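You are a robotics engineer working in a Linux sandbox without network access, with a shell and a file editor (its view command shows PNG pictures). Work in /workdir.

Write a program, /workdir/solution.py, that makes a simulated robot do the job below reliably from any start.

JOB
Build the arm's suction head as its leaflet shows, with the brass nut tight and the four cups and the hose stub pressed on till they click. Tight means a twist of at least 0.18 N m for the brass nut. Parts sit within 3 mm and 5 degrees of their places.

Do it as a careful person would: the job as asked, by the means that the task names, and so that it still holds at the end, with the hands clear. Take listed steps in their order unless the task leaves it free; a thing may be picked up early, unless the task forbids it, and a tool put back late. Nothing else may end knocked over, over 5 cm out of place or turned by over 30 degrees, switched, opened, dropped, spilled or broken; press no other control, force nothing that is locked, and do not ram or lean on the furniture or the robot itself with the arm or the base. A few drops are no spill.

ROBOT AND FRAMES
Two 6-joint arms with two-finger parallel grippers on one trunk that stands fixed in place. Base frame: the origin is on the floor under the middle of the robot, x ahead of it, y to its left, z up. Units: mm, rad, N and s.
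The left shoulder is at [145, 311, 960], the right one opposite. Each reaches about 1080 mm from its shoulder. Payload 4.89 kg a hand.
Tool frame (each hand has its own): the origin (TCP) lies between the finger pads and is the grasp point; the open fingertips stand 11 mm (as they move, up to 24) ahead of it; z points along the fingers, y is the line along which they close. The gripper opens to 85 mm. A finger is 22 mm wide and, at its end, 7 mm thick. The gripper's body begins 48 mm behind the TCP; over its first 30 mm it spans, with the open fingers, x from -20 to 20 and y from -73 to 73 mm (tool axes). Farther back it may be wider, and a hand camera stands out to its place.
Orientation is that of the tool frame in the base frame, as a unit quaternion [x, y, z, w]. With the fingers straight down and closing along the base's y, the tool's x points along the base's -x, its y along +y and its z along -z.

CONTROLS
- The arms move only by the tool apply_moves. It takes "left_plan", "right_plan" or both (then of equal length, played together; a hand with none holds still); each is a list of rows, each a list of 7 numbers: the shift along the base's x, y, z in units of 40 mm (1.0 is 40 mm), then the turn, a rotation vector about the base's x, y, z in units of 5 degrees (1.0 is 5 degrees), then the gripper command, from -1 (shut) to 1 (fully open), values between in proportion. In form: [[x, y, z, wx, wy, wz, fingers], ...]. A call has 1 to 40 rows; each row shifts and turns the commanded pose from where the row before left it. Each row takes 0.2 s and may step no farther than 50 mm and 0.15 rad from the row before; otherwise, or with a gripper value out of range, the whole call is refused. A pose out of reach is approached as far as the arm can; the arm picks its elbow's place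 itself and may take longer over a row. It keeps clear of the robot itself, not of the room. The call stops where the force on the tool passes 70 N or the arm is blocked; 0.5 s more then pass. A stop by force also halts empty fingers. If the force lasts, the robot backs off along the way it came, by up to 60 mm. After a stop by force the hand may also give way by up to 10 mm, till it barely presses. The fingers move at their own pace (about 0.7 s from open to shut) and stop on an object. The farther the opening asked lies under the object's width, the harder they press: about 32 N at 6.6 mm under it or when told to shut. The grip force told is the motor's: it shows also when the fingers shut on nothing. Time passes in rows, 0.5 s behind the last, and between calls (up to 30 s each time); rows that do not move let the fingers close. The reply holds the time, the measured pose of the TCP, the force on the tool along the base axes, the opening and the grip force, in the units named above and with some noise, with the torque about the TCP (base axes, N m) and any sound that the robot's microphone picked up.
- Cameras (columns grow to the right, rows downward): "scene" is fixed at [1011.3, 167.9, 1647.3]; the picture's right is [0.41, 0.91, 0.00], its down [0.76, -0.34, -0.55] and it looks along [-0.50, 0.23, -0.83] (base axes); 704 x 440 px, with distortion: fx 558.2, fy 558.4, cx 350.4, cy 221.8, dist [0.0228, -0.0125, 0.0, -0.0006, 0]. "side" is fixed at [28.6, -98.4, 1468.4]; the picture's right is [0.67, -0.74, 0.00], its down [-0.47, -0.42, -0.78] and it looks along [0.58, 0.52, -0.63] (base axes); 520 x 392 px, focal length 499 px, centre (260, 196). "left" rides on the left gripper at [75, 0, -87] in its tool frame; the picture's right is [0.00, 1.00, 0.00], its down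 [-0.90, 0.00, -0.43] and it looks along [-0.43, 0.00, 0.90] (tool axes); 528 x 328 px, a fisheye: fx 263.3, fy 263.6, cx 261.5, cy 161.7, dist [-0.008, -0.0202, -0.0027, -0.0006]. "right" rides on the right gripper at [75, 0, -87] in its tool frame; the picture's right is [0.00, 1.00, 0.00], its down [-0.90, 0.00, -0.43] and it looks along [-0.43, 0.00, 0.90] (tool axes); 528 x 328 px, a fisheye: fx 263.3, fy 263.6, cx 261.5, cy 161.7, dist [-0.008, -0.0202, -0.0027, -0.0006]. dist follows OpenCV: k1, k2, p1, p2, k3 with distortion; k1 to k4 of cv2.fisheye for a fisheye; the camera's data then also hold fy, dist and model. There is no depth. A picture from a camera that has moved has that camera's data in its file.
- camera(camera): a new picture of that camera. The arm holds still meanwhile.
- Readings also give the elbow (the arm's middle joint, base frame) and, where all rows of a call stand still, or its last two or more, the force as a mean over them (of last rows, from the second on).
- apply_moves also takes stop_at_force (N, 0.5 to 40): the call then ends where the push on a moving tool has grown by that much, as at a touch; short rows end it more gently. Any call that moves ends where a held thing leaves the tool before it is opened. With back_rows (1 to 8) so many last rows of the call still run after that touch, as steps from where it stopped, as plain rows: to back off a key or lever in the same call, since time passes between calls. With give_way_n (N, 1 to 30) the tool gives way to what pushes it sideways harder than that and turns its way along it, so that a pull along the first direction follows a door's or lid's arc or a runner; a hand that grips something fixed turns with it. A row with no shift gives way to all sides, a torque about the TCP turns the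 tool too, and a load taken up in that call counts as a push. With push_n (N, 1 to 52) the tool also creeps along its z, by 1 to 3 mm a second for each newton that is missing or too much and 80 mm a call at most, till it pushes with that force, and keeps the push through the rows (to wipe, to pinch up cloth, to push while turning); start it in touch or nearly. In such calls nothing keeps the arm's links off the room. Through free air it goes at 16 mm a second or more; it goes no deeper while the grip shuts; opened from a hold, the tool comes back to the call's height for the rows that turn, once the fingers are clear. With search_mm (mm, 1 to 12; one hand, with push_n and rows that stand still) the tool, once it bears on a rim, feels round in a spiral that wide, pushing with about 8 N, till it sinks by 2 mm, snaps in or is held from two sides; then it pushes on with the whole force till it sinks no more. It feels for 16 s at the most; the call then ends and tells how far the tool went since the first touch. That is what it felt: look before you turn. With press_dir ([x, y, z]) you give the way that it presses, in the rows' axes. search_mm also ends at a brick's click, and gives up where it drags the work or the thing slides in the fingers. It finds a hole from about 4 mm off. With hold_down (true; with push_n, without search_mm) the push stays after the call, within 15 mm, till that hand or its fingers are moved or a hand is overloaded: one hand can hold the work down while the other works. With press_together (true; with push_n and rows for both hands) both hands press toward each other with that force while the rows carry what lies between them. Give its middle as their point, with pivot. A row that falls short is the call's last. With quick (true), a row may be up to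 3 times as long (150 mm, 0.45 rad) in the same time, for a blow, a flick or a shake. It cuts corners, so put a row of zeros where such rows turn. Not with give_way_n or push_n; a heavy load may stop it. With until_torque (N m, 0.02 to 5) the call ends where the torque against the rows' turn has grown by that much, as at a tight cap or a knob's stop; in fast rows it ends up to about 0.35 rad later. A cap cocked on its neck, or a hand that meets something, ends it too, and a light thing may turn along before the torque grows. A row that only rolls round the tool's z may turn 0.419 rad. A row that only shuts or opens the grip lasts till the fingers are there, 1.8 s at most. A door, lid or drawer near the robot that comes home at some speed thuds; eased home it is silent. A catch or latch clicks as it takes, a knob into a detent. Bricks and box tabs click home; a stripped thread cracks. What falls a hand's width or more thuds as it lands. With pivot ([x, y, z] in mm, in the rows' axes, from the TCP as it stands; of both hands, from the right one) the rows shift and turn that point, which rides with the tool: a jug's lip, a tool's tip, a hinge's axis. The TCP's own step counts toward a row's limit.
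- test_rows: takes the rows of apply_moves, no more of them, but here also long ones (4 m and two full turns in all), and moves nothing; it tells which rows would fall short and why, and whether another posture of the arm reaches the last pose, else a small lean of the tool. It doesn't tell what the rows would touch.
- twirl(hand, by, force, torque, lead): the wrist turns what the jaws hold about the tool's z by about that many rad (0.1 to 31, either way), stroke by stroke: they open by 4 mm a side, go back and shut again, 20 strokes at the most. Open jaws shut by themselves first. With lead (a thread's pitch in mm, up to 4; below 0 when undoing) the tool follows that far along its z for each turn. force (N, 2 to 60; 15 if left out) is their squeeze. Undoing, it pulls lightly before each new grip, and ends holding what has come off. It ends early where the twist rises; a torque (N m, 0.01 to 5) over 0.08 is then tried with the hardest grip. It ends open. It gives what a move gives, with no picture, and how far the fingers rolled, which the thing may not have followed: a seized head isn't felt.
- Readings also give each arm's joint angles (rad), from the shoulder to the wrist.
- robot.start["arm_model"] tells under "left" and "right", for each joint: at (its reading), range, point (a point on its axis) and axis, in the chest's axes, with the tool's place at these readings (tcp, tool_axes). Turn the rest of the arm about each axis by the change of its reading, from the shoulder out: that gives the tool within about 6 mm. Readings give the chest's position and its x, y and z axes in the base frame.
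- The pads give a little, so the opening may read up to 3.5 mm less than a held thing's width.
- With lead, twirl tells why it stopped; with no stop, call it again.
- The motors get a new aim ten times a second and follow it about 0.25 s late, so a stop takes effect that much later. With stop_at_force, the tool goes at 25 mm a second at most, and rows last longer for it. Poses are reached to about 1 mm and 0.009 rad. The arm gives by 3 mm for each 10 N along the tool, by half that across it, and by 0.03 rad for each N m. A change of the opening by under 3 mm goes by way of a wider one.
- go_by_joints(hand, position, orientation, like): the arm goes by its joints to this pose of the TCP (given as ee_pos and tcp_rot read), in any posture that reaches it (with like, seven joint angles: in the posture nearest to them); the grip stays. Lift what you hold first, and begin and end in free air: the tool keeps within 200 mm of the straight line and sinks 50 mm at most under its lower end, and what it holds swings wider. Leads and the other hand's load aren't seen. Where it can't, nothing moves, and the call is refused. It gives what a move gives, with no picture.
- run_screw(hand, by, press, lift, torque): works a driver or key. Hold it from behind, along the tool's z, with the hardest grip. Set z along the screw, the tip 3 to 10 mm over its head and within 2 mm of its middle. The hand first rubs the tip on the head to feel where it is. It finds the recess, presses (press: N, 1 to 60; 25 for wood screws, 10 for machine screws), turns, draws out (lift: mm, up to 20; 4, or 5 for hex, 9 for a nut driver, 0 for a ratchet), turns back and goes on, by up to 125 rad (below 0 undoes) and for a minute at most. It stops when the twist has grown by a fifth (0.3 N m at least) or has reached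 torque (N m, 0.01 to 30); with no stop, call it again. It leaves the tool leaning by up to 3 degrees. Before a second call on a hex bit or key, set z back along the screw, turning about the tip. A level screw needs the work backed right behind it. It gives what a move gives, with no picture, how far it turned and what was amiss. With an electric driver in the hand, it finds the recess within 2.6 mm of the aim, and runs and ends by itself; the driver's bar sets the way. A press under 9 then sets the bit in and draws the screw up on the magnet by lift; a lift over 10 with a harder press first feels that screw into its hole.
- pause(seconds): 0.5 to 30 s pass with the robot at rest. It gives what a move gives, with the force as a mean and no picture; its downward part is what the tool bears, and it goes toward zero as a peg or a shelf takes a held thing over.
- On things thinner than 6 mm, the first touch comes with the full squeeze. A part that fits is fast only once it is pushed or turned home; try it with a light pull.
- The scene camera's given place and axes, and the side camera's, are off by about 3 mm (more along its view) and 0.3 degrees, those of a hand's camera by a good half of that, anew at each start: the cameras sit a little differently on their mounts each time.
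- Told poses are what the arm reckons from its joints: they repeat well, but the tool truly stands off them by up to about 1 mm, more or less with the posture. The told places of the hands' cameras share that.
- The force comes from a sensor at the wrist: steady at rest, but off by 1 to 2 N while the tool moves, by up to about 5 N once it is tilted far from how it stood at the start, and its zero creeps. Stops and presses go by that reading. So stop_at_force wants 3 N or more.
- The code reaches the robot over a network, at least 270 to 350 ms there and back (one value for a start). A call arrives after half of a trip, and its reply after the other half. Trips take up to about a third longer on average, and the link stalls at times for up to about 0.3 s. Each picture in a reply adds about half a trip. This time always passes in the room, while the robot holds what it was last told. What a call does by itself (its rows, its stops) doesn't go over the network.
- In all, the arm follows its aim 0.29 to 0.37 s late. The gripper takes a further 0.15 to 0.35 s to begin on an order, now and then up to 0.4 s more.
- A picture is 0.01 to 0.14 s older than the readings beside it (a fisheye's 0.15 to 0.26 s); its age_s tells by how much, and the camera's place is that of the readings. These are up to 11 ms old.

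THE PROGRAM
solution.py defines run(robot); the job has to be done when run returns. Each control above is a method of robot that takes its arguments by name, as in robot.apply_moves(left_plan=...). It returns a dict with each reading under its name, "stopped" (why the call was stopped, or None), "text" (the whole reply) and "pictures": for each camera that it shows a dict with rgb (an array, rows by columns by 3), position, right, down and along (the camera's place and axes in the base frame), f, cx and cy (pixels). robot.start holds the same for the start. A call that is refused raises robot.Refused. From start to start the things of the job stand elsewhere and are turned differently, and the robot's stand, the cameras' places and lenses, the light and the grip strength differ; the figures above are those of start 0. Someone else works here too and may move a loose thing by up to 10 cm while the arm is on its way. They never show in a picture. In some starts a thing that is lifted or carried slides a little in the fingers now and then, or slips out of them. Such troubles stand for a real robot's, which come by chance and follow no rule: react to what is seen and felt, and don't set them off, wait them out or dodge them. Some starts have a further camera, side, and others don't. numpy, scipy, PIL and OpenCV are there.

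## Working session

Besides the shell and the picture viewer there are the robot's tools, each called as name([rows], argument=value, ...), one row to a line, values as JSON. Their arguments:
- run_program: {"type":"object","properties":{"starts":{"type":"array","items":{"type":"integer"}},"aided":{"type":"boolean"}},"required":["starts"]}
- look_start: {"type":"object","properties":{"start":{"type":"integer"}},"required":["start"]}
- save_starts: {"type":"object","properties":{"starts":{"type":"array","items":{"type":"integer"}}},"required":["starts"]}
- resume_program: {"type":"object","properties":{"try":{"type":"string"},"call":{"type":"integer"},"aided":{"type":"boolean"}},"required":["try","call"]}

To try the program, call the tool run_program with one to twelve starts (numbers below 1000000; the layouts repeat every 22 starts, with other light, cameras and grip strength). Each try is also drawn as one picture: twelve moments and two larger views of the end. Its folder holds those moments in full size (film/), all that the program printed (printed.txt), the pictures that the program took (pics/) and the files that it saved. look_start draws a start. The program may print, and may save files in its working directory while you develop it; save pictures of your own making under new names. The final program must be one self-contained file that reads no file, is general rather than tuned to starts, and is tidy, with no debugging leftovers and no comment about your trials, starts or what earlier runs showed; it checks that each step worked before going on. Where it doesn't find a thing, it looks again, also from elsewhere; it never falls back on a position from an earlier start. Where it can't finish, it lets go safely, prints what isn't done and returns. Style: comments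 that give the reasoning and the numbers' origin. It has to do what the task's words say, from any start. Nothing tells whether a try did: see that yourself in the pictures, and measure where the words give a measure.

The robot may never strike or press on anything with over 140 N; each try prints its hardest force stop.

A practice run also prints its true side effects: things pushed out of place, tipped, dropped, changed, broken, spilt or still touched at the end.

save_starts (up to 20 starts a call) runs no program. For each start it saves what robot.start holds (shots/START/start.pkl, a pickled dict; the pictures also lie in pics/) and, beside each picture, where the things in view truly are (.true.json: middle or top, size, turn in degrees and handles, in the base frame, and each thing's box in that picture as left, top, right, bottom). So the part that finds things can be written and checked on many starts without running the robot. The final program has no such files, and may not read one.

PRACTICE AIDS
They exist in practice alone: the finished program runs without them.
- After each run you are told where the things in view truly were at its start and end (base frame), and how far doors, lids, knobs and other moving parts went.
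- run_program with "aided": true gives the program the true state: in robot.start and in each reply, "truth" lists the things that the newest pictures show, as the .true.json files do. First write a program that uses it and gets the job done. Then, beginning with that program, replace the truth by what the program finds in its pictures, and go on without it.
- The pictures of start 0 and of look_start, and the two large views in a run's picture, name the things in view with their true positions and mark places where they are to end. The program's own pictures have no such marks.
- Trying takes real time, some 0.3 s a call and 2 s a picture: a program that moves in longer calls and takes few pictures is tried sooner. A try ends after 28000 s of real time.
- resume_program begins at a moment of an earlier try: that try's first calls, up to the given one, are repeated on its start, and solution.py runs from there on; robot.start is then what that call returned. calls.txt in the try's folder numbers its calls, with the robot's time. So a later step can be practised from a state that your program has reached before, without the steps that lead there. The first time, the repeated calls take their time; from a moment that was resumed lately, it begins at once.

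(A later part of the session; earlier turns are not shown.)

```bash
cd /workdir; cat src/5_job.py
```

```text
# ---------------------------------------------------------------- the job

STEPS = [(BODY, None), (STUB, SPIGOT), *[(part, (0, 0)) for part in (IMPELLER, SEAL, FILTER, COVER, CROSS, LIGHT, NUT)],
         *[(CUP, pin) for pin in PINS]]
ALL_ROUND = np.radians(np.arange(0, 360, 7.5))
OVER_ALL = BENCH + 320
WORKING_REACH = 828.0
LEVEL = np.array([3, 3, 0.01, 1e-3, 1e-3, 0.1])
IN_PADS = np.array([5, 1, 4, 0.04, 0.15, 0.05])
SEATED = np.array([0.4, 0.4, 0.4, 0.01, 0.01, 0.1])
ASKEW = np.array([1, 1, 1, 0.05, 0.05, 1e-3])
SEAL_LEAN = 36
PITCH, TIGHT = 1.25, 0.18
CROSS_LEAD = np.radians(2.0)


def grasp(thing, yaw, lean):
    """The tool pose for taking a thing. On an upright part a leaning hand pinches with the low corner of its pads."""
    part, rest, pose = thing.part, thing.rest, tool((0, 0, 0), yaw, lean)
    if rest.tilt:
        pose = pose.shifted(thing.pose.out(rest.hold * UP) - pose.out([0, 0, tip_reach(rest.width) - 5]))
        return pose.shifted(max(BENCH + 2 - hand_shape(rest.width).lowest(pose), 0) * UP)
    inset = 3 if lean and part is not SEAL else 0
    pinch = thing.pose.p + part.tips * UP - part.aside * flat(yaw + np.pi / 2) - inset * flat(yaw)
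    return pose.shifted(pinch - pose.out([-11 * bool(lean), 0, tip_reach(part.width)]))


class Load:
    """A part in a hand. held is its pose in the tool frame, taken the same at the moment of gripping."""

    def __init__(self, arm, thing, view):
        self.arm, self.thing, self.part, self.width = arm, thing, thing.part, thing.rest.width
        self.held = self.taken = view.tool.inverse() @ thing.pose
        self.lean, self.snapshot, self.fast = lean_of(view.tool), Snapshot(view, self.part, thing.pose), False
        fit = Fit([view], self.part, thing.pose, IN_PADS, reach=1, axes=view.tool.R)
        self.bias = fit.good * (view.tool.into(fit.pose.p) - self.held.p)

    @property
    def pose(self):
        return self.arm.pose @ self.held

    @property
    def there(self):
        return self.arm.opening > 0.4 * self.width

    def seen_in(self, view):
        return [(self.part, view.tool @ self.held)]

    def check(self):
        if not self.there or abs(self.arm.opening - self.width) > 5:
            raise Trouble(f'the {self.part.name} is not in the fingers')

    def measure(self, view, others):
        """Sees how the part sits in the fingers now. Between flat pads it can slide down, aside and tip.
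        False if it has moved and cannot be made out."""
        if not self.there:
            self.check()
        expected = view.tool @ self.held
        if self.snapshot.matches(view):
            fit = Fit([view], self.part, expected, LEVEL, others, reach=1.5)
            note('held', fit, (fit.pose.p - expected.p).round(2))
            if fit.good and fit.pose.near(expected, 3.5 if self.part is SEAL else 0.8, 0.1):
                self.held = view.tool.inverse() @ fit.pose
            return True
        tip = tip_reach(self.width) * UP
        guesses = [view.tool @ Pose(tip + drop * UP, spin([0, tilt, 0])) @ self.taken.shifted(-tip)
                   for drop in (-12, -6, 0, 5, 10, 16) for tilt in np.radians([0, -9, 9, -20, 20, -32, 32, -45, 45])]
        fit = max((Fit([view], self.part, guess, IN_PADS, others, (9, 1), view.tool.R) for guess in guesses),
                  key=lambda f: f.weight)
        note('SLID', fit, (fit.pose.p - expected.p).round(2), self.bias.round(2))
        if fit.good:
            self.held = (view.tool.inverse() @ fit.pose).shifted(-self.bias)
            self.snapshot = Snapshot(view, self.part, fit.pose)
        return fit.good

    def check_unmoved(self, view, others):
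        if not (self.measure(view, others) and self.held.near(self.taken, 6, 0.06)):
            raise Trouble(f'the {self.part.name} has slid in the fingers')


class Job:
    def __init__(self, robot):
        self.robot, self.bench, self.load = robot, Bench(), None
        self.builder, self.helper = Arm(robot, 'left'), Arm(robot, 'right')
        self.parked, self.at_head = set(), False

    # ---- getting about

    def best_pose(self, arm, poses, opening, but=None):
        """Of the tool poses in reach, the one with the most room round it and the least turning, as (room, pose)."""
        points = self.bench.obstacles(poses[0].p, but)
        close = points[np.linalg.norm(points - poses[0].p, axis=1) < 260]
        hand, palm = hand_shape(opening, CAMERA_CASE), Shape([*PALM, CAMERA_CASE])
        now, rated = sum(arm.posture(arm.pose)[:2]), [(-np.inf, -np.inf, None)]
        for pose in poses:
            heading, roll, slack, wrist = arm.posture(pose)
            if (abs(roll) < arm.LAST_JOINT - 0.1 and min(slack, arm.posture(pose.shifted(115 * UP))[2]) > 15
                    and not any(pose.near(failed.shifted((pose.p - failed.p) * UP), 40, 0.4) for failed in arm.beyond)):
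                tall = points[points[:, 2] > wrist[:, 2].min() - 80]
                room = min(hand.distance(pose.into(close)).min(initial=15), palm.lowest(pose) - BENCH - 3,
                           np.linalg.norm(tall[:, None] - wrist, axis=2).min(initial=wrist[:, 2].min() - BENCH) - 62)
                rated.append((room - 0.8 * abs(heading + roll - now) - 0.3 * roll ** 2, room, pose))
        return max(rated, key=lambda r: r[0])[1:]

    def safe_level(self, pose):
        """How high the tool has to be in this pose. A load is kept just over the loose parts, so that it cannot fall
        far, until it nears the body. 21 mm over that is more than it could slide in the fingers."""
        hang, standing = hand_shape(0, CAMERA_CASE).lowest(pose), self.bench.standing()
        clear = 21 + max([BENCH + BODY.height] + [p.p[2] + part.height for part, p in self.bench.head()])
        if self.load:
            part, at = self.load.part, pose @ self.load.held
            hang = min(hang, part.lowest(at))
            room = part.radius + 100 + 300 * (abs(lean_of(pose)) > 0.65)
            if all(np.hypot(*(p.p - at.p)[:2]) > room for other, p in standing if other is BODY):
                clear = BENCH + 14 + max([CUP.height] + [t.part.height for t in self.bench.loose if t.part is not BODY])
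        return clear + pose.p[2] - hang

    def travel(self, arm, goal):
        """To over a goal, rising wherever the way calls for it. A hand that leans far is set upright for the way."""
        for other in {self.builder, self.helper} - {arm} - self.parked:
            self.park(other)
        self.parked.discard(arm)

        def at(pose, level):
            return pose.shifted((level - pose.p[2]) * UP)

        start, level, way = arm.pose, arm.pose.p[2], []
        upright = [tool(pose.p, pose.yaw) for pose in (start, goal) if lean_of(pose) > 0.65 and goal is not start]
        high = max(level, self.safe_level(start))
        poses = arm.path(at(start, high), [at(pose, high) for pose in upright + [goal]], 25 if self.load else 45)
        for here, there in zip(poses, poses[1:]):
            needed = max(self.safe_level(here), self.safe_level(there), goal.p[2])
            if needed > level + 3:
                level = needed
                way.append(at(here, level))
            way.append(at(there, level))
        end = max(self.safe_level(goal), goal.p[2])
        arm.go(*way, *[at(goal, end)] * bool(level > end + 3), settle=2)

    def rise(self, arm):
        self.travel(arm, arm.pose)

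    def park(self, arm):
        """Beside the robot's own shoulder, above the leaflets' height."""
        p = np.array([380, 480 * arm.side, OVER_ALL])
        arm.go(arm.pose.shifted(max(OVER_ALL - arm.pose.p[2], 0) * UP), tool(p, arm.easy_yaw(p)))
        self.parked.add(arm)

    # ---- finding

    def wanted(self):
        return [part for part, _ in STEPS[len(self.bench.head()):]]

    def known(self, part):
        return [thing for thing in self.bench.loose if thing.part is part]

    def looks_round(self, arm, p):
        """Pictures of a place from three sides, from high enough to show a hand's width round it."""
        for roll in (0, 2, -2):
            yaw = arm.easy_yaw(p) + roll
            self.travel(arm, tool(p + 190 * UP - 30 * flat(yaw), yaw))
            yield arm.look()

    def scene(self):
        return View(self.robot.camera(camera='scene')['pictures']['scene'])

    def overviews(self):
        """Pictures of the whole bench: the scene camera's with the arms out of the way, then the hand's from high up."""
        arm, places = self.builder, self.bench.grid[self.bench.outside < 14]
        for each in {self.builder, self.helper} - self.parked:
            self.park(each)
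        yield self.scene()
        for shift in ((0, 0), (-130, 130), (130, -130), (-130, -130), (130, 130)):
            p = np.append(places.mean(axis=0) + shift, OVER_ALL)
            self.travel(arm, tool(p, arm.easy_yaw(p)))
            yield arm.look()

    def search(self, part):
        """Looks over the whole bench again for a part, standing or fallen."""
        bench = self.bench
        bench.fallen.add(part)
        for view in self.overviews():
            for thing in bench.survey(view, self.wanted()):
                if thing.part is part and all(np.linalg.norm(thing.place - other.place) > 25 for other in bench.loose):
                    bench.loose.append(thing)
            if self.known(part):
                return
        raise Trouble(f'the {part.name} is nowhere to be seen')

    def grasp_ways(self, rest):
        """The ways to take a part that rests so, the best first, as (arm, lean in degrees, turns from its own yaw)."""
        builder, helper = self.builder, self.helper
        if rest.tilt:
            ways = [(-30, [0]), (-20, [0]), (-25, [-12, 12]), (50, [180]), (0, [0, 180]), (0, [-12, 12, 168, 192]),
                    (25, [0, 180]), (25, [-12, 12, 168, 192])]
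            return [(arm, lean, np.radians(turns) if rest.lying else ALL_ROUND)
                    for lean, turns in ways for arm in (builder, helper)]
        ways = [(builder, 0), (builder, 15), (builder, 25), (helper, 0), (helper, 15), (helper, 25), (builder, 35), (helper, 35)]
        if rest.part is SEAL:
            ways = [(builder, SEAL_LEAN), (helper, SEAL_LEAN)]
        return [(arm, lean, ALL_ROUND) for arm, lean in ways]

    def rate_grasp(self, thing, arm, lean, turns):
        poses = [grasp(thing, thing.yaw + turn, np.radians(lean)) for turn in turns]
        return *self.best_pose(arm, poses, thing.rest.width + 16, thing), arm

    def plan_grasp(self, thing):
        """The arm and pose to take a thing with. The pose is None if it is out of reach."""
        plans = []
        for way in self.grasp_ways(thing.rest):
            plans.append(self.rate_grasp(thing, *way))
            if plans[-1][0] > (-3 if thing.brought and not thing.rest.tilt else 2):
                break
        room, pose, arm = max(plans, key=lambda plan: plan[0])
        note('plan', thing.part.name, arm.name, pose and np.degrees(lean_of(pose)), 'room', room, 'distance', arm.distance(thing.place))
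        return arm, pose

    def approach(self, part):
        """Brings a hand over the part and measures it there. Returns the thing, the arm and the pose to take it in."""
        bench = self.bench
        for _ in range(10):
            if not self.known(part):
                self.search(part)
            thing = min(self.known(part), key=lambda t: self.builder.distance(t.place) - 1000 * t.brought)
            arm, pose = self.plan_grasp(thing)
            before = Thing(thing.rest, thing.pose)
            if pose:
                arm.asked = thing.rest.width + 16
                self.travel(arm, pose)
            if pose and bench.recognise(arm.look(), thing):
                turn = wrap(thing.yaw - before.yaw) if thing.rest.tilt else 0
                pose = grasp(thing, pose.yaw + turn, lean_of(pose) if thing.rest.tilt or lean_of(pose) > 0.1 else 0)
                room, _ = self.best_pose(arm, [pose], arm.asked, thing)
                moved = np.linalg.norm(thing.place - before.place) + 50 * abs(turn)
                if thing.rest is before.rest and moved < (25 if room > 2 else 3):
                    return thing, arm, pose
            elif not pose or not any(bench.recognise(view, thing) for view in self.looks_round(arm, before.place)):
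                bench.loose.remove(thing)
                bench.mistaken.append((part, before.place))
        raise Trouble(f'the {part.name} could not be found')

    # ---- taking and setting down

    def take(self, thing, arm, pose):
        """Looks once more from just above the thing, then goes down on it by feel and grips it."""
        part, others = thing.part, self.bench.standing(thing)
        top = thing.pose.out(part.skin)[:, 2].max()
        arm.go(pose.shifted((top + 10 - hand_shape(thing.rest.width).lowest(pose)) * UP), settle=2)
        fit = locate(arm.look(), part, [thing.pose], others, 4)
        note('close', fit)
        if not fit.good:
            raise Trouble(f'the {part.name} is no longer where it was seen')
        goal = pose.p + fit.pose.out(part.middle) - thing.pose.out(part.middle)
        thing.pose, = turned(fit.pose, [thing.rest.lying * wrap(pose.yaw - thing.yaw, np.pi)], thing.rest.hold * UP)
        self.grip(thing, arm, goal)

    def grip(self, thing, arm, goal):
        part, others = thing.part, self.bench.standing(thing)
        if arm.feel(goal - arm.pose.p, 5) and arm.pose.p[2] > goal[2] + 2:
            raise Trouble(f'the fingers met something on their way to the {part.name}')
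        arm.grip(0)
        view = arm.look()
        gripped = Fit([view], part, thing.pose, others=others, reach=5)
        note('gripped', gripped)
        thing.pose = gripped.pose if gripped.good else thing.pose
        self.bench.loose = [t for t in self.bench.loose if t is not thing]
        self.load = Load(arm, thing, view)
        self.load.check()

    def take_again(self, part, pose):
        """Takes hold of a part that is on the head but not home."""
        arm, thing = self.builder, Thing(part.upright, pose)
        arm.asked = part.width + part.play
        _, goal = self.best_pose(arm, [grasp(thing, yaw, 0) for yaw in ALL_ROUND], arm.asked)
        if goal is None:
            raise Trouble('the head is out of reach')
        self.travel(arm, goal)
        self.take(thing, arm, goal)

    def release(self):
        arm = self.load.arm
        arm.grip(self.load.width + self.load.part.play)
        self.load = None
        self.rise(arm)

    def set_down_leans(self):
        """Leans of the hand for setting the load down, the best first: such that it stands, or is well short of the
        tilt at which it would tip over; if it lay on its head, on its side; failing all that, as it was taken."""
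        load = self.load
        x, _, z = load.held.R[:, 2]
        upright = wrap(np.arctan2(x, -z) - 0.5) + 0.5
        tilts = [*load.part.tipping * np.array([0, 0.3, 0.6]), *np.radians([74, 82, 90] if load.thing.rest.tilt > 2 else [])]
< truncated lines 295-345 >
...1, 2], pose.R[0, 2]) if rest.lying else pose.yaw
        self.bench.loose.append(Thing.at(rest, pose.out(part.middle), yaw, brought=True))
        if not load.there or pose.tilt > 0.1:
            self.bench.fallen.add(part)

    def fetch(self, part):
        """Ends with the part in the builder's hand. One that it cannot take upright is first stood up or brought nearer."""
        for _ in range(6):
            thing, arm, pose = self.approach(part)
            self.take(thing, arm, pose)
            if arm is self.builder and not thing.rest.tilt and (lean_of(pose) < 0.1 or part is SEAL):
                return
            self.set_down()
        raise Trouble(f'the {part.name} could not be stood up within reach')

    # ---- getting ready

    def get_ready(self):
        bench, view = self.bench, View(self.robot.start['pictures']['scene'])
        bench.loose = bench.survey(view, self.wanted())
        bench.map(view)
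        bench.mark_patch()
        self.builder, self.helper = sorted((self.builder, self.helper), key=lambda arm: sum(
            12 * (arm.distance(t.place) > WORKING_REACH) if t.part is BODY else arm.distance(t.place) > 885
            for t in bench.loose))
        note('builder', self.builder.name, [(t.part.name[:4], *map(int, t.pose.p[:2])) for t in bench.loose])

    def place_body(self):
        for _ in range(3):
            thing, arm, pose = self.approach(BODY)
            self.bench.map(self.scene())
            if self.builder.distance(thing.place) < WORKING_REACH:
                self.bench.fit_on(BODY, self.calibrate(thing.pose))
                return self.bench.loose.remove(thing)
            self.take(thing, arm, pose)
            self.set_down()
        raise Trouble('the head body could not be brought within reach')

    def calibrate(self, body):
        """Finds how the builder's camera sits on its mount, from six pictures of the body. Returns the body's pose."""
        arm, views = self.builder, []
        for roll, height, back in ((0, 140, 0), (0, 200, 0), (2, 140, 0), (2, 140, 55), (-2, 140, 55), (-2, 200, -20)):
            yaw = arm.easy_yaw(body.p) + roll
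            self.travel(arm, tool(body.p + height * UP - back * flat(yaw), yaw))
            views.append(arm.look())
        fit = Fit(views, BODY, body, reach=10, calibrate=True)
        fit = Fit(views, BODY, fit.pose, reach=2, calibrate=True)
        note('calibrated', fit, fit.mount.round(4))
        if fit.share < 0.75:
            raise Trouble('the pictures of the head body do not agree')
        arm.mount = fit.mount
        return fit.pose

    # ---- building

    def see_head(self, view):
        """Measures the head in this picture and says so, or else goes to look for it from higher up."""
        if self.bench.follow_head(view, self.load.seen_in(view)):
            return True
        for view in self.looks_round(self.builder, self.bench.stacks[-1].pose.p):
            if self.bench.find_head(view, self.load.seen_in(view)):
                return False
        raise Trouble('the head is not to be seen')

    def seat(self, part, at):
        frame = self.bench.stacks[-1].pose
        return Pose.upright(*frame.out([*at, 0])[:2], BENCH + part.seat, frame.yaw + CROSS_LEAD * (part is CROSS))

    def sight(self):
        """Measures the load and the head in one picture. False if the hand had to move off to find the head."""
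        view = self.builder.look()
        self.load.check_unmoved(view, self.bench.head())
        return self.see_head(view)

    def aim(self, at):
        """Brings the load over its seat, its foot a little above the shaft, pin or spigot."""
        load = self.load
        arm, part = load.arm, load.part
        turns = np.arange(part.fold) * 2 * np.pi / part.fold if part.fold else ALL_ROUND
        for _ in range(4):
            seat = self.seat(part, at)
            room, pose = self.best_pose(arm, [place @ load.held.inverse() for place in turned(seat, turns)], part.width + 8)
            note('room', room)
            if pose is None:
                raise Trouble('the head is out of reach')
            self.travel(arm, pose)
            if not self.sight():
                continue
            foot = self.seat(part, at).p + (part.mouth + 8 - part.seat) * UP
            arm.go(arm.pose.shifted(foot - load.pose.p), step=12, settle=2, stop_at_force=8)
            if not self.sight():
                continue
            shift = (self.seat(part, at).p - load.pose.p) * [1, 1, 0]
            note('shift', shift.round(2), 'turn', np.degrees(self.skew(part, load.pose)), 'tilt', np.degrees(load.pose.tilt))
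            if np.linalg.norm(shift) < 4 and load.pose.tilt < 0.05:
                return self.line_up(shift)
        raise Trouble(f'the {part.name} could not be lined up')

    def skew(self, part, pose):
        """The turn still wanting: the cross has an arm over the lug, the light ring a lamp over each arm."""
        return wrap(self.seat(part, (0, 0)).yaw - pose.yaw, 2 * np.pi / part.fold) if part.fold else 0

    def line_up(self, shift):
        load = self.load
        load.arm.go(load.pose.nudged([*shift, 0, 0, self.skew(load.part, load.pose)]) @ load.held.inverse())

    def gap(self):
        return self.load.pose.p[2] - BENCH - self.load.part.seat

    def lower(self, within):
        """Lets the load down until it is within so many mm of its seat."""
        arm = self.builder
        for attempt in range(4):
            if attempt == 2:
                arm.push(10, search_mm=3)
            arm.feel(-(self.gap() + 5) * UP)
            self.load.check()
            note('gap', self.gap())
            if self.gap() < within:
                return
        raise Trouble(f'the {self.load.part.name} sticks {self.gap():.0f} mm above its seat')

    def snap_on(self):
        for force in (12, 18, 24):
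            if not self.builder.clicked:
                self.builder.push(force)
                note('gap', self.gap())
        if not self.builder.clicked:
            raise Trouble(f'the {self.load.part.name} did not click')

    def regrip_nut(self, height, joint):
        arm = self.builder
        arm.grip(NUT.width + 9)
        arm.play(rows_along(arm.way([arm.pose.shifted((height - arm.pose.p[2]) * UP)], 45)) + arm.rolling(arm.last_joint - joint))
        arm.grip(0)
        self.load.check()

    def reject_nut(self):
        """The nut looks alike from both sides, but upside down it finds no thread and slides to its seat."""
        load = self.load
        load.check_unmoved(load.arm.look(), self.bench.head())
        load.held, load.fast = load.held @ NUT.rests[-1].pose, False
        load.taken = load.held
        raise Trouble('the brass nut slides past the thread, so it is upside down')

    def screw_on(self):
        """Runs the nut down in strokes of nearly a turn, until it resists close to its seat."""
        arm = self.builder
        home, left, flats = arm.pose.p[2] - self.gap(), self.gap(), []
        self.load.fast = True
        for _ in range(11):
            before = arm.last_joint
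            resisted = arm.play(arm.rolling(before + arm.LAST_JOINT), push_n=8, until_torque=0.08)
            left -= PITCH * (before - arm.last_joint) / (2 * np.pi)
            flats.append(arm.opening)
            note('left', left, 'gap', self.gap())
            if self.gap() < min(left - 4.5, 1):
                self.reject_nut()
            if resisted and left < 1.5:
                return self.tighten(home, min(flats))
            self.regrip_nut(home + max(left, 0), arm.LAST_JOINT)
        raise Trouble('the brass nut does not run home')

    def grip_flats(self, home, flats):
        """Grips the nut square on two of its twelve flats: there the fingers close farthest and hold the most twist."""
        arm = self.builder
        joint = max(arm.last_joint, wrap(arm.last_joint, np.pi / 6) - np.pi / 2)
        for back in np.radians(np.arange(0, 33, 4)):
            self.regrip_nut(home, joint + back)
            if arm.opening < flats + 0.25:
                return

    def tighten(self, home, flats):
        """Short slow turns, pressing the head to the bench with as much as the grip can bear. The twist is read after
        each turn, when the peak has passed."""
        arm, twists = self.builder, []
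        for grips in range(1, 8):
            self.grip_flats(home, flats)
            force = min(0.46 * arm.squeeze, 17)
            arm.push(force)
            for _ in range(4):
                arm.play(arm.rolling(0.044, 0.022), push_n=force)
                if arm.pose.p[2] < home - 4.5:
                    break
                twists.append(arm.twist)
            note('tighten', arm.squeeze, twists[-4:], 'sunk', home - arm.pose.p[2])
            if sum(twist >= TIGHT + 0.06 * (grips < 4) for twist in twists) >= 3:
                return
        if max(twists, default=0) < TIGHT:
            raise Trouble('the brass nut does not get tight')

    def on_seat(self, part, at):
        """Looks for the part on the head: on its seat, or else higher up its shaft, pin or spigot. A seal ring let go of
        off its middle lies tipped by 8 to 16 degrees, 2 to 6 mm to its low side. Returns the pose, or None."""
        arm, bench = self.builder, self.bench
        found, surest = None, 0

        def best(guesses, spread=SEATED):
            fit = max((Fit([view], part, guess, spread, bench.head(), 2 if spread is ASKEW else 1) for guess in guesses),
                      key=lambda f: f.share * (f.count >= 20))
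            shown = fit.count >= 20 and painted(view, part, fit.pose, bench.head()) > 0.4
            note('placed', fit, (fit.pose.p - seat.p).round(1), shown)
            return fit.share * shown, Pose.upright(*fit.pose.p, lamps(view, fit.pose.p)[0] if part is LIGHT else fit.pose.yaw)

        for view in chain([arm.look()], self.looks_round(arm, bench.stacks[-1].pose.p)):
            shaft = [(part, self.seat(part, at))]
            if not (bench.follow_head(view, shaft) or bench.find_head(view, shaft)):
                continue
            seat = self.seat(part, at)
            share, seated = best(turned(seat, part.upright.turns))
            if part is SEAL:
                rival, pose = best([seat.nudged([*off * flat(low)[:2], 2.5, *tilt * flat(low + np.pi / 2)])
                                    for low in TURNS[::4] for off, tilt in ((2, 0.15), (6, 0.28))], ASKEW)
            else:
                rival, pose = best(seated.shifted(up * UP) for up in np.arange(1.5, part.mouth - part.seat, 1.5))
            if share > max(0.42, rival - 0.2):
                return seated
            if rival > max(0.5, surest):
                found, surest = pose, rival
        return found

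    def sits_right(self, part, at, pose):
        x, y, z = pose.p - self.seat(part, at).p if pose else np.full(3, np.inf)
        return np.hypot(x, y) < 2.5 and z < 4 and abs(self.skew(part, pose)) < 0.06

    def take_off_seal(self, pose):
        """Takes an askew ring just above the collar, 60 degrees round from its raised side: nearer to that, the
        inner finger would meet the shaft."""
        arm, seat = self.builder, self.seat(SEAL, (0, 0))
        x, y, _ = pose.p - seat.p
        thing, arm.asked = Thing(SEAL.upright, Pose(seat.p + [1.2 * x, 1.2 * y, 4.5])), 11.0
        yaws = np.arctan2(y, x) - np.radians([135, 150, 165])
        _, goal = self.best_pose(arm, [grasp(thing, yaw, np.radians(SEAL_LEAN)) for yaw in yaws], arm.asked)
        if goal:
            self.travel(arm, goal)
            self.grip(thing, arm, goal.p)
        raise Trouble('the seal ring lies askew')

    def put_on(self, part, at, begun):
        """Puts a part on its seat, fastens it and lets go. begun is its pose if it is on the head already."""
        if begun:
            self.take_again(part, begun)
            self.load.fast = part is NUT
            self.line_up(1.5 * bool(part.fold) * UP)
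        else:
            self.at_head = self.builder.clicked = False
            self.fetch(part)
            self.at_head = True
            self.aim(at)
        self.lower({NUT: 9, SEAL: 6, STUB: 5, CUP: 5}.get(part, 3.5))
        if part in (STUB, CUP):
            self.snap_on()
        if part is NUT and not begun and self.gap() < 3:
            self.reject_nut()
        if part is NUT:
            self.screw_on()
        self.release()

    def mount(self, part, at):
        """One step of the leaflet. After a failed try the part may be on the head already, so that is looked at first."""
        pose = self.at_head and self.on_seat(part, at)
        if pose:
            self.bench.loose = [t for t in self.bench.loose if t.part is not part or not t.brought]
        unfastened = part is NUT or part in (STUB, CUP) and not self.builder.clicked
        if unfastened or not self.sits_right(part, at, pose):
            if pose and part is SEAL:
                self.take_off_seal(pose)
            self.put_on(part, at, pose)
            pose = self.on_seat(part, at)
        if not self.sits_right(part, at, pose):
            raise Trouble(f'the {part.name} does not sit right')
        self.bench.fit_on(part, Pose.upright(*self.seat(part, at).p, pose.yaw))
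        self.at_head = False

    def free_hand(self):
        """After a step that failed: what is still held goes back on the bench, and the hands go up."""
        for _ in range(3):
            if self.load and self.load.there and not self.load.fast:
                try:
                    self.rise(self.load.arm)
                    self.set_down()
                    self.at_head = False
                except Trouble as trouble:
                    print(f'Trying another spot: {trouble}.')
        if self.load:
            self.note_loose(self.load)
            self.release()
        for arm in {self.builder, self.helper} - self.parked:
            self.rise(arm)

    def build(self):
        """Takes the steps in turn. A step that fails is begun afresh, five times at the most."""
        self.get_ready()
        for part, at in STEPS:
            note('=====', part.name)
            for tries_left in range(5, -1, -1):
                try:
                    self.place_body() if part is BODY else self.mount(part, at)
                    break
                except Trouble as trouble:
                    if not tries_left:
                        raise
                    print(f'Trying again: {trouble}.')
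                    self.free_hand()
                    self.bench.mistaken.clear()


def run(robot):
    job = Job(robot)
    try:
        job.build()
        print('The suction head is built.')
    except (Trouble, robot.Refused) as trouble:
        print(f'Giving up: {trouble}. Not done: {", ".join(part.name for part in job.wanted())}.')
    try:
        job.free_hand()
        job.park(job.builder)
    except (Trouble, robot.Refused) as trouble:
        print(f'The hands could not be drawn back: {trouble}.')
```

```bash
cd /workdir; sed -n 290,350p src/5_job.py; cat dev/debug.py; cat dev/lg.sh; cat dev/mk.sh; cat dev/sub.py
```

```text
        tilt at which it would tip over; if it lay on its head, on its side; failing all that, as it was taken."""
        load = self.load
        x, _, z = load.held.R[:, 2]
        upright = wrap(np.arctan2(x, -z) - 0.5) + 0.5
        tilts = [*load.part.tipping * np.array([0, 0.3, 0.6]), *np.radians([74, 82, 90] if load.thing.rest.tilt > 2 else [])]
        return [lean for lean in upright - np.sign(upright) * np.array(tilts) if -0.55 < lean < 1.35] + [load.lean]

    def plan_set_down(self):
        """The tool pose that puts the load on a free spot which the builder reaches well."""
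        load, plans = self.load, []
        arm, part = load.arm, load.part
        farthest = 740 if load.thing.rest.tilt else WORKING_REACH - 25
        spots = (self.bench.free_spots(part, load.pose.p, [(self.builder, farthest), (arm, 860)])
                 or self.bench.free_spots(part, load.pose.p, [(self.builder, WORKING_REACH - 25), (arm, 860)], border=70))
        roomy = [spot for spot in spots if self.rate_grasp(Thing(part.upright, Pose(spot)), *self.grasp_ways(part.upright)[0])[0] > 4]
        for lean, spot in product(self.set_down_leans(), roomy or spots):
            poses, around = [], self.bench.obstacles(spot)
            for pose in (tool((0, 0, 0), yaw, lean) for yaw in ALL_ROUND):
                at = pose @ load.held
                poses.append(pose.shifted(spot - [*at.out(part.middle)[:2], part.lowest(at)]))
            gaps = [part.distance((pose @ load.held).into(around)).min(initial=25) for pose in poses]
            plans.append(self.best_pose(arm, [p for p, gap in zip(poses, gaps) if gap > max(gaps) - 3], load.width + 8))
            if plans[-1][0] > 4:
                break
        room, pose = max(plans, key=lambda plan: plan[0], default=(0, None))
        if pose is None:
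            raise Trouble(f'there is no free spot for the {part.name}')
        note('set down', pose.p.round(), 'lean', np.degrees(lean_of(pose)), 'room', room)
        return pose

    def set_down(self):
        """Puts the load down by feel, upright if that can be done."""
        load = self.load
        arm, part = load.arm, load.part
        for _ in range(3):
            before = load.held
            self.travel(arm, self.plan_set_down())
            seen = load.measure(arm.look(), self.bench.standing())
            if load.held.near(before, 10, 0.08):
                break
        touched = arm.feel((BENCH - 10 - part.lowest(load.pose)) * UP, 5)
        height = min(part.lowest(load.pose), hand_shape(load.width).lowest(arm.pose)) - BENCH
        note('touched at', load.pose.p, 'height', height, 'tilt', np.degrees(load.pose.tilt))
        if not load.there:
            load.check()
        if not touched or height > (12 if seen else 25):
            self.bench.shun(load.pose.p)
            raise Trouble(f'the {part.name} did not come down on bare bench')
        self.note_loose(load)
        self.release()

    def note_loose(self, load):
        """Notes where and how a load is let go of. Unless it stands well, it will be looked for in all its rests."""
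        part, pose = load.part, load.pose
        rest = min(part.rests, key=lambda r: abs(r.tilt - pose.tilt)) if load.there else part.upright
        yaw = np.arctan2(pose.R[1, 2], pose.R[0, 2]) if rest.lying else pose.yaw
        self.bench.loose.append(Thing.at(rest, pose.out(part.middle), yaw, brought=True))
        if not load.there or pose.tilt > 0.1:
            self.bench.fallen.add(part)

    def fetch(self, part):


import pickle, traceback
SHOTS, CALLS, LOG = [], [0], []
def note(*a):
    LOG.append('    ' + ' '.join(str(round(float(x), 2) if isinstance(x, (float, np.floating)) else x) for x in a))
_print = print
def print(*a):
    note('PRINT', *a); _print(*a)
Fit.__repr__ = lambda self: (f'{self.pose.p.round(2)} yaw {np.degrees(self.pose.yaw):.1f} tilt {np.degrees(self.pose.tilt):.1f} share {self.share:.2f}/{self.count}')
class Spy:
    def __init__(self, robot):
        self.robot, self.start, self.Refused = robot, robot.start, robot.Refused
    def apply_moves(self, **k):
        r = self.robot.apply_moves(**k); CALLS[0] += 1
        n = 'left' if 'left_plan' in k else 'right'
        extra = ' '.join(l.split('; the commanded')[0][:200] for l in r['text'].split('\n') if not l.startswith(('left', 'right', 'chest', 't:', 'truth')))
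        o = {a: b for a, b in k.items() if 'plan' not in a}
        y = np.degrees(Pose(R=Rotation.from_quat(r[n + '_tcp_rot']).as_matrix()).yaw)
        LOG.append(f"#{CALLS[0]} t={r['t']:.0f} {n[0]} n={len(k[n + '_plan'])} {o or ''} p={r[n + '_ee_pos']} y={y:.0f} F={r[n + '_contact_force']} T={r[n+'_ft_torque'][2]} w={r[n + '_width']} {extra}")
        return r
    def camera(self, camera):
        r = self.robot.camera(camera=camera); CALLS[0] += 1
        arm = {a.name: a for a in (JOB[0].builder, JOB[0].helper)}.get(camera)
        T = r.get('truth') or []
        T = T['things'] if isinstance(T, dict) else T
        SHOTS.append(dict(r['pictures'][camera], tag=f'#{CALLS[0]}', cam=camera, width=arm and arm.opening, mount=arm.mount if arm else np.zeros(6), truth=T))
        near = [f"{o['name']} {o['centre']} {o['yaw']} t{o['tilt']}" for o in T if arm and np.hypot(*(np.array(o['centre']) - arm.told.p)[:2]) < 32 and JOB[0].load and o['name'] == JOB[0].load.part.name]
        LOG.append(f'#{CALLS[0]} shot {len(SHOTS) - 1} {camera} {near or ""}')
        return r
JOB = []
_init = Job.__init__
def init(self, robot):
    JOB.append(self); _init(self, robot)
Job.__init__ = init
_run = run
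def run(robot):
    try:
        _run(Spy(robot))
    except Exception:
        LOG.append(traceback.format_exc()); _print(LOG[-1])
    open('log.txt', 'w').write('\n'.join(LOG) + '\n')
    pickle.dump(SHOTS, open('shots.pkl', 'wb'))
# usage: lg.sh run 'from pattern' [n lines] [skip]
awk -v p="$2" '$0~p{c=1} c' runs/$1/log.txt | grep -v "snapshot\|n=2  p=" | sed -E "s/ T=-?[0-9.]+//; s/stopped in row ([0-9]+) \((left|right) hand\):/stop\1/; s/the force on the tool changed by as much as was asked/force/; s/'stop_at_force'/saf/; s/np.float64//; s/([0-9]\.[0-9]{2})[0-9]+/\1/g; s/ +/ /g; s/ tilt 0.0//; s/ yaw -?0.0//" | cut -c1-150 | tail -n +${4:-1} | head -${3:-60}
cd /workdir; python dev/build.py src/1_shapes.py src/2_fit.py src/3_find.py src/4_arm.py src/5_job.py dev/debug.py "$@"; python -m pyflakes solution.py 2>/dev/null | head
def sub(path, old, new, n=1):
    s=open(path).read(); assert s.count(old)==n, (path, old, s.count(old)); open(path,'w').write(s.replace(old,new))
S,F,B,A,J=['/workdir/src/'+n for n in ('1_shapes.py','2_fit.py','3_find.py','4_arm.py','5_job.py')]
```

```bash
cd /workdir; ls runs | grep 047; d=$(ls -d runs/047* | head -1); ls $d; grep -n "#22[0-6]" $d/log.txt | cut -c1-400; sed -n 218,228p $d/calls.txt | cut -c1-600
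```

```text
047_start22
047_start23
047_start24
047_start25
047_start26
047_start27
047_start28
047_start29
047_start30
calls.txt
film
film.png
log.txt
pics
printed.txt
shots.pkl
solution.py
395:#220 shot 59 left 
398:#221 t=437 l n=4  p=[323.8, 381.1, 803.6] y=128 F=[0.3, 0.5, -0.1] T=0.0 w=35.5 
399:#222 shot 60 left 
401:#223 t=439 l n=4 {'stop_at_force': 5} p=[324.1, 381.1, 791.5] y=128 F=[0.5, 0.0, 0.4] T=0.01 w=35.5 
402:#224 t=442 l n=2  p=[324.6, 381.0, 792.8] y=128 F=[-4.1, -1.5, 24.3] T=0.04 w=0.0 
403:#225 shot 61 left 
406:#226 t=445 l n=2  p=[324.5, 380.9, 792.8] y=128 F=[0.6, 0.2, 0.5] T=-0.01 w=26.9 
218 425.2 s camera
219 434.6 s apply_moves
220 434.9 s camera
221 437.1 s apply_moves
222 437.4 s camera
223 439.3 s apply_moves
224 441.5 s apply_moves
225 441.9 s camera
226 444.7 s apply_moves
227 446.9 s apply_moves
228 448.5 s apply_moves
```

```bash
cd /workdir; sed -n 385,440p runs/047_start22/log.txt | cut -c1-260; cat src/1_shapes.py
```

```text
#217 t=425 l n=4  p=[522.4, 448.6, 879.6] y=110 F=[0.0, -0.1, 0.1] T=0.0 w=35.5 
#218 shot 58 left 
    head [520.94 451.98 740.  ] yaw 94.5 tilt 0.0 share 0.26/206
    find head [521.02999061 448.85123752 740.00000263] [521.14 451.71 740.  ] yaw 69.8 tilt 0.0 share 0.69/175
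    base [521.73 451.64 740.  ] yaw 70.8 tilt 0.0 share 0.76/123
    placed [521.37 451.36 826.33] yaw 69.8 tilt 0.1 share 0.58/90 [ 0.2 -0.3  0.3] True
    placed [521.32 451.8  827.68] yaw 69.8 tilt 0.4 share 0.76/90 [0.2 0.1 1.7] True
    ===== suction cup
    plan suction cup left 0.0 room 15.0 distance 256.27
#219 t=435 l n=8  p=[315.7, 385.2, 885.4] y=128 F=[0.7, -0.2, 0.2] T=0.0 w=35.5 
#220 shot 59 left 
    seen suction cup 0 1.0 [322.61 381.85 740.  ] yaw -0.0 tilt 0.0 share 0.97/70
    seen suction cup 0 0.3 [322.61 381.85 740.  ] yaw -0.0 tilt 0.0 share 0.97/70
#221 t=437 l n=4  p=[323.8, 381.1, 803.6] y=128 F=[0.3, 0.5, -0.1] T=0.0 w=35.5 
#222 shot 60 left 
    close [323.03 381.77 740.  ] yaw 0.0 tilt 0.0 share 0.93/71
#223 t=439 l n=4 {'stop_at_force': 5} p=[324.1, 381.1, 791.5] y=128 F=[0.5, 0.0, 0.4] T=0.01 w=35.5 
#224 t=442 l n=2  p=[324.6, 381.0, 792.8] y=128 F=[-4.1, -1.5, 24.3] T=0.04 w=0.0 
#225 shot 61 left 
    gripped [323.07 381.57 740.  ] yaw 0.0 tilt 0.0 share 0.81/21
    PRINT Trying again: the suction cup is not in the fingers.
#226 t=445 l n=2  p=[324.5, 380.9, 792.8] y=128 F=[0.6, 0.2, 0.5] T=-0.01 w=26.9 
#227 t=447 l n=6  p=[324.1, 380.8, 883.5] y=128 F=[-0.2, 0.4, 0.0] T=-0.02 w=26.9 
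#228 t=448 l n=3  p=[324.1, 380.8, 883.5] y=128 F=[-0.4, 0.4, -0.1] T=-0.01 w=26.9 
    plan suction cup left 0.0 room 15.0 distance 265.91
#229 t=450 l n=3  p=[324.9, 380.2, 883.7] y=128 F=[0.0, 0.0, -0.1] T=-0.02 w=34.9 
#230 shot 62 left 
    seen suction cup 0 1.0 [322.62 381.99 740.  ] yaw -0.0 tilt 0.0 share 0.88/69
    seen suction cup 180 1.0 [324.01 380.81 769.  ] yaw -180.0 tilt 180.0 share 0.44/63
    seen suction cup 88 0.86 [327.5  368.48 750.09] yaw 111.1 tilt 88.0 share 0.49/89
    seen suction cup 88 0.86 [318.91 387.1  750.09] yaw -47.5 tilt 88.0 share 0.39/98
    seen suction cup 0 0.3 [322.61 381.98 740.  ] yaw 0.1 tilt 0.0 share 0.88/69
#231 t=453 l n=4  p=[323.6, 381.4, 803.4] y=128 F=[0.3, 0.1, 0.6] T=0.0 w=34.9 
#232 shot 63 left 
    close [322.87 381.46 740.  ] yaw 0.0 tilt 0.0 share 0.90/71
#233 t=455 l n=4 {'stop_at_force': 5} p=[324.0, 381.5, 795.0] y=128 F=[0.4, 0.0, 0.7] T=0.0 w=34.9 
#234 t=457 l n=2  p=[324.0, 381.5, 795.0] y=128 F=[0.2, -0.2, 0.5] T=0.0 w=0.0 
#235 shot 64 left 
    gripped [323.02 381.59 740.  ] yaw 0.0 tilt 0.0 share 0.73/22
    PRINT Trying again: the suction cup is not in the fingers.
#236 t=460 l n=2  p=[324.0, 381.5, 795.0] y=128 F=[0.2, -0.2, 0.4] T=0.0 w=26.9 
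#237 t=462 l n=5  p=[323.9, 380.9, 885.1] y=128 F=[0.0, 0.3, -0.1] T=-0.01 w=26.9 
#238 t=463 l n=3  p=[323.9, 380.9, 885.0] y=128 F=[-0.1, 0.5, -0.3] T=-0.01 w=26.9 
    plan suction cup left 0.0 room 15.0 distance 265.81
#239 t=465 l n=3  p=[325.0, 380.8, 885.0] y=128 F=[-0.5, 0.1, 0.2] T=0.0 w=34.9 
#240 shot 65 left 
    seen suction cup 180 1.0 [323.63 380.66 769.  ] yaw -180.0 tilt 180.0 share 0.49/63
    seen suction cup 0 1.0 [322.56 382.21 740.  ] yaw 0.0 tilt 0.0 share 0.90/69
    seen suction cup 88 0.86 [329.5  368.97 750.09] yaw 121.1 tilt 88.0 share 0.52/88
    seen suction cup 88 0.86 [319.22 387.37 750.09] yaw -51.3 tilt 88.0 share 0.38/98
    seen suction cup 0 0.3 [322.56 382.21 740.  ] yaw 0.1 tilt 0.0 share 0.90/69
#241 t=468 l n=4  p=[323.4, 380.8, 803.4] y=128 F=[0.0, 0.6, 0.0] T=-0.01 w=34.9 
#242 shot 66 left 
    close [322.81 381.49 740.  ] yaw 0.0 tilt 0.0 share 0.94/71
#243 t=470 l n=4 {'stop_at_force': 5} p=[323.5, 380.9, 797.3] y=128 F=[0.5, 0.1, 0.5] T=0.0 w=34.9 
#244 t=472 l n=2  p=[323.5, 380.9, 797.4] y=128 F=[-0.3, -0.2, 0.4] T=0.0 w=0.0 
from itertools import chain, count, product

import cv2
import numpy as np
from scipy.spatial.transform import Rotation

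UP = np.array([0.0, 0.0, 1.0])
BENCH = 740.0
CELL = 2.0
TURNS = np.radians(np.arange(0, 360, 6))


class Trouble(Exception):
    """A step did not work out."""


def spin(vector):
    return Rotation.from_rotvec(vector).as_matrix()


def wrap(angle, period=2 * np.pi):
    return (angle + period / 2) % period - period / 2


def flat(angle):
    return np.array([np.cos(angle), np.sin(angle), 0.0])


class Pose:
    """A rigid placement: origin p and axes R (as columns)."""

    def __init__(self, p=(0, 0, 0), R=np.eye(3)):
        self.p, self.R = np.array(p, float), np.array(R, float)

    @staticmethod
    def upright(x, y, z=BENCH, yaw=0.0):
        return Pose((x, y, z), spin(yaw * UP))

    def __matmul__(self, other):
        return Pose(self.out(other.p), self.R @ other.R)

    def inverse(self):
        return Pose(-self.p @ self.R, self.R.T)

    def out(self, points):
        return np.asarray(points) @ self.R.T + self.p

    def into(self, points):
        return (np.asarray(points) - self.p) @ self.R

    def shifted(self, shift):
        return Pose(self.p + shift, self.R)

    def nudged(self, step):
        """Shifted by step[:3] and turned about its own origin by step[3:], both in the outer axes."""
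        return Pose(self.p + step[:3], spin(step[3:]) @ self.R)

    def near(self, other, distance, angle):
        return np.linalg.norm(self.p - other.p) < distance and np.sum(self.R * other.R) > 1 + 2 * np.cos(angle)

    @property
    def yaw(self):
        return np.arctan2(self.R[1, 0], self.R[0, 0])

    @property
    def tilt(self):
        return np.arccos(np.clip(self.R[2, 2], -1, 1))


def tube(radius, z0, z1, bore=0.0, at=(0, 0)):
    return np.array([*at, (z0 + z1) / 2]), np.array([radius, radius, (z1 - z0) / 2]), bore


def box(x0, x1, y0, y1, z0, z1):
    lo, hi = np.array([x0, y0, z0], float), np.array([x1, y1, z1], float)
    return (lo + hi) / 2, abs(hi - lo) / 2, None


def edge(points, sides, face, crease, tone):
    """Rows of: point, normal of the wall, face (+1 top, -1 bottom), crease, tone."""
    return np.column_stack([points, sides, np.tile([face, crease, tone], (len(points), 1))])


def rim(radius, z, face=1, crease=True, tone=0, at=(0, 0)):
    """A circular edge; a negative radius makes it the mouth of a bore."""
    ring = np.array([flat(a) for a in np.linspace(0, 2 * np.pi, int(np.clip(4 * abs(radius), 14, 72)), endpoint=False)])
    return edge(np.array([*at, z]) + abs(radius) * ring, np.sign(radius) * ring, face, crease, tone)


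def outline(x0, x1, y0, y1, z, face=1, crease=True, tone=0):
    """The four edges of a level rectangle."""
    corners = np.array([[x0, y0, z], [x1, y0, z], [x1, y1, z], [x0, y1, z]], float)
    rows = []
    for a, b in zip(corners, np.roll(corners, -1, axis=0)):
        length = np.linalg.norm(b - a)
        points = a + np.outer(np.arange(2, length - 1, 2.5), (b - a) / length)
        rows.append(edge(points, np.tile(np.cross(b - a, UP) / length, (len(points), 1)), face, crease, tone))
    return np.vstack(rows)


class Shape:
    """Solids, which tell what hides or touches what, and the edges that show in a picture."""

    def __init__(self, solids, edges=()):
        self.solids = solids
        self.edges = np.vstack([np.zeros((0, 9)), *edges])
        beside = self.edges[:, :3] + 0.5 * self.edges[:, 3:6] - 0.5 * np.outer(self.edges[:, 6], UP)
        self.edges = self.edges[self.distance(beside) > 0]
        self.bounds = np.min([m - h for m, h, _ in solids], axis=0), np.max([m + h for m, h, _ in solids], axis=0)
        self.height = self.bounds[1][2]

    def distance(self, points):
        """About how far points (own frame) lie outside the shape; below zero inside."""
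        nearest = np.full(points.shape[:-1], np.inf)
        for middle, half, bore in self.solids:
            d = abs(points - middle)
            if bore is None:
                across = np.maximum(d[..., 0] - half[0], d[..., 1] - half[1])
            else:
                radius = np.hypot(d[..., 0], d[..., 1])
                across = np.maximum(radius - half[0], bore - radius) if bore else radius - half[0]
            nearest = np.minimum(nearest, np.maximum(across, d[..., 2] - half[2]))
        return nearest

    def lowest(self, pose):
        """The height of the shape's lowest point."""
        up = abs(pose.R[2])
        return min(pose.out(middle)[2] - (up @ half if bore is None else up[2] * half[2] + np.hypot(*up[:2]) * half[0])
                   for middle, half, bore in self.solids)


class Part(Shape):
    def __init__(self, name, solids, edges, paint, width, tips, aside=0.0, play=8.0, mouth=94.0, seat=0.0, fold=0,
                 falls=(), flanks=()):
        super().__init__(solids, edges)
        self.name, self.paint, self.width, self.tips, self.aside = name, paint, width, tips, aside
        self.play, self.mouth, self.seat, self.fold, self.flanks = play, mouth, seat, fold, flanks
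        self.middle = self.height / 2 * UP
        grid = np.mgrid[-75:76:3, -75:76:3, self.height:0:-4].reshape(3, -1).T
        self.skin = grid[abs(self.distance(grid) + 1) <= 2]
        self.radius = np.hypot(*self.skin[:, :2].T).max()
        self.tipping = np.arctan2(solids[0][1][1], self.height / 2)
        self.rests = [Rest(self, 0, width), *[Rest(self, *fall) for fall in falls]]
        self.upright = self.rests[0]


class Rest:
    """A way for a part to lie on the bench: tipped about its y by so many degrees, its middle over the origin.
    A tipped part is gripped across this width, at this height up its axis."""

    def __init__(self, part, tilt, width, hold=15.0):
        self.part, self.tilt, self.width, self.hold = part, np.radians(tilt), width, hold
        self.lying = 0 < tilt < 180
        R = spin([0, self.tilt, 0])
        self.pose = Pose(-R @ part.middle, R)
        self.pose = self.pose.shifted(-part.lowest(self.pose) * UP)
        self.height = self.pose.out(part.skin)[:, 2].max()
        fold = 1 if self.lying else part.fold
        self.turns = TURNS[:len(TURNS) // fold] if fold in (1, 4) else [0.0]
        patch = np.stack(np.mgrid[-40:41, -40:41, 0:1], -1)[:, :, 0] * CELL
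        outside = np.min([part.distance(self.pose.into(patch + z * UP)) for z in np.arange(2, self.height, 2)], axis=0)
        self.around, self.slices = abs(outside - 6) < 2, []
        levels, names = np.array(list(part.paint)), np.array(list(part.paint.values()))
        for z in self.height * np.array([0.55, 0.85]) if self.lying else self.pose.out(np.outer(levels, UP))[:, 2]:
            points = self.pose.into(patch + z * UP)
            inside, colour = part.distance(points) < -0.5, names[abs(points[..., 2:] - levels).argmin(axis=2)]
            self.slices += [(z, name, inside & (colour == name)) for name in set(colour[inside])]


class Stack:
    """Parts that move as one. members are (part, pose in the stack's frame)."""
    flanks, bounds = (), (np.array([-75, -75, 0]), np.array([75, 75, 105]))

    def __init__(self, pose):
        self.pose, self.members, self.edges = pose, [], np.zeros((0, 9))

    def add(self, part, pose):
        pose = self.pose.inverse() @ pose
        self.members.append((part, pose))
        if part is not SEAL:
            rows = part.edges[(part.edges[:, 8] >= 0) | (part is BODY)]
            self.edges = np.vstack([self.edges, np.hstack([pose.out(rows[:, :3]), rows[:, 3:6] @ pose.R.T, rows[:, 6:]])])

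    def parts(self):
        return [(part, self.pose @ pose) for part, pose in self.members]

    def distance(self, points):
        return np.min([part.distance(pose.into(points)) for part, pose in self.members], axis=0)


SPIGOT = (58.0, 0.0)
PINS = [43.0 * flat(k * np.pi / 2)[:2] for k in range(4)]
BOLTS = [37.0 * flat((k + 0.5) * np.pi / 2)[:2] for k in range(4)]

BODY = Part('head body',
            [tube(45, 0, 9.5), box(40, 72, -14, 14, 0, 9.5), tube(28, 0, 30, 22), tube(24.5, 0, 37, 22),
             tube(3.9, 0, 94), tube(6, 0, 20, at=SPIGOT)],
            [rim(44.9, 9.1, crease=False, tone=-1), rim(44.8, 0.8, -1, False, -1),
             outline(40, 72, -14, 14, 9.1, 1, False, -1),
             rim(6, 19.6, tone=1, at=SPIGOT), *[rim(3.25, 11.7, tone=1, at=bolt) for bolt in BOLTS]],
            {5: 'black', 25: 'black'}, width=8, tips=45, fold=1)
STUB = Part('hose stub', [tube(13, 0, 16.5, 6.2), tube(10, 0, 49, 7)],
            [rim(10.05, 49.2), rim(-7.05, 49.2, tone=1), rim(10.1, 16.9, -1, False, 1), rim(12.8, 0, -1, False, -1)],
            {6: 'black', 42: 'grey'}, width=20, tips=27, mouth=20, seat=10,
            falls=[(95, 20, 33)], flanks=[(10, 24, 48), (13, 1, 13)])
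IMPELLER = Part('impeller', [tube(21, 0, 14, 4.2), tube(8, 0, 28, 4.2)],
                [rim(7.95, 28), rim(-4.1, 28.2, tone=1), rim(21, 0, -1), rim(-4.1, 0, -1, tone=1)],
                {5: 'yellow', 22: 'yellow'}, width=16, tips=17, play=4, seat=10,
                falls=[(90, 42), (131, 42, 8)])
SEAL = Part('seal ring', [tube(29.2, 0, 8, 25)],
            [rim(29.15, 7.7), rim(-25, 7.2), rim(29.2, 0, -1, False)],
            {4: 'orange'}, width=4.2, tips=2.5, aside=26.9, mouth=37, seat=30)
FILTER = Part('pleated filter', [tube(20, 0, 24, 4.2)],
              [rim(19.85, 24.1), rim(-4.2, 23.6, tone=1), rim(19.8, 0.3, -1, False, -1), rim(-4.2, 0.3, -1, tone=1)],
              {5: 'grey', 22: 'grey'}, width=40, tips=8, seat=38,
              falls=[(90, 40)], flanks=[(19.8, 1, 23)])
COVER = Part('filter cover', [tube(28, 0, 28, 22.3), tube(28, 24, 28, 4.2)],
             [rim(27.9, 27.9), rim(-4.1, 28, tone=1), rim(27.85, 0, -1), rim(-22.3, 0, -1, tone=1)],
             {5: 'grey', 26: 'grey'}, width=56, tips=8, seat=38,
             falls=[(90, 56), (180, 56)], flanks=[(27.9, 1, 27)])
CROSS = Part('nozzle cross',
             [box(-53, 53, -9, 9, 0, 8), box(-9, 9, -53, 53, 0, 8), tube(17, 0, 8, 4.2), tube(12, 0, 19.6, 4.2),
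              *[tube(3, 0, 17, at=pin) for pin in PINS]],
             [rim(11.9, 19.6), rim(-4.1, 19.6, tone=1), rim(17, 8),
              outline(-53, 53, -9, 9, 8), outline(-9, 9, -53, 53, 8)],
             {5: 'grey'}, width=24, tips=10, seat=66, fold=4)
LIGHT = Part('light ring', [tube(25, 0, 10.6, 12.3)],
             [rim(24.85, 10.6), rim(-12.3, 10.6), rim(24.9, 0.3, -1), rim(-12.3, 0.3, -1)],
             {5: 'blue'}, width=50, tips=2, mouth=86, seat=74, fold=12,
             falls=[(90, 50), (180, 50, 5)], flanks=[(24.9, 1, 10)])
NUT = Part('brass nut', [tube(14, 0, 14, 4.2)],
           [rim(14, 14), rim(-4.2, 14, tone=1), rim(14, 0, -1), rim(-4.2, 0, -1, tone=1)],
           {5: 'yellow', 13: 'yellow'}, width=28, tips=6, seat=86,
           falls=[(90, 28), (180, 28, 7)], flanks=[(14, 1, 13)])
CUP = Part('suction cup', [tube(9.4, 0, 26, 3.4), tube(11, 26, 29, 9)],
           [rim(11, 28.9), rim(-2.8, 25, tone=1), rim(9.35, 0, -1, tone=-1), rim(-3.6, 0, -1, tone=1)],
           {5: 'teal', 22: 'teal'}, width=19, tips=9, mouth=83, seat=74,
           falls=[(88, 19), (180, 19, 10)], flanks=[(9.4, 1, 22)])

PALM = [box(-20, 20, -73, 73, -78, -48), tube(42, -240, -78)]
CAMERA_CASE = box(40, 100, -26, 26, -130, -70)


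def tip_reach(opening):
    """How far the fingertips stand ahead of the TCP: felt on the bench at these openings."""
    return np.interp(opening, [0, 20, 28, 40, 50, 59, 70, 85], [24.2, 24.3, 23.9, 22.8, 21.1, 19.3, 16.6, 11])


def hand_shape(opening, *more):
    """The gripper in the tool frame, with more solids if given."""
    y, tip = opening / 2, tip_reach(opening)
    solids = [*PALM, *more]
    for side in (-1, 1):
        solids += [box(-11, 11, side * y, side * (y + 7.5), tip - 22, tip),
                   box(-14, 14, side * y, side * (y + 16), tip - 40, tip - 22),
                   box(-20, 20, side * y, side * min(y + 42, 73), -48, tip - 40)]
    return Shape(solids)
```

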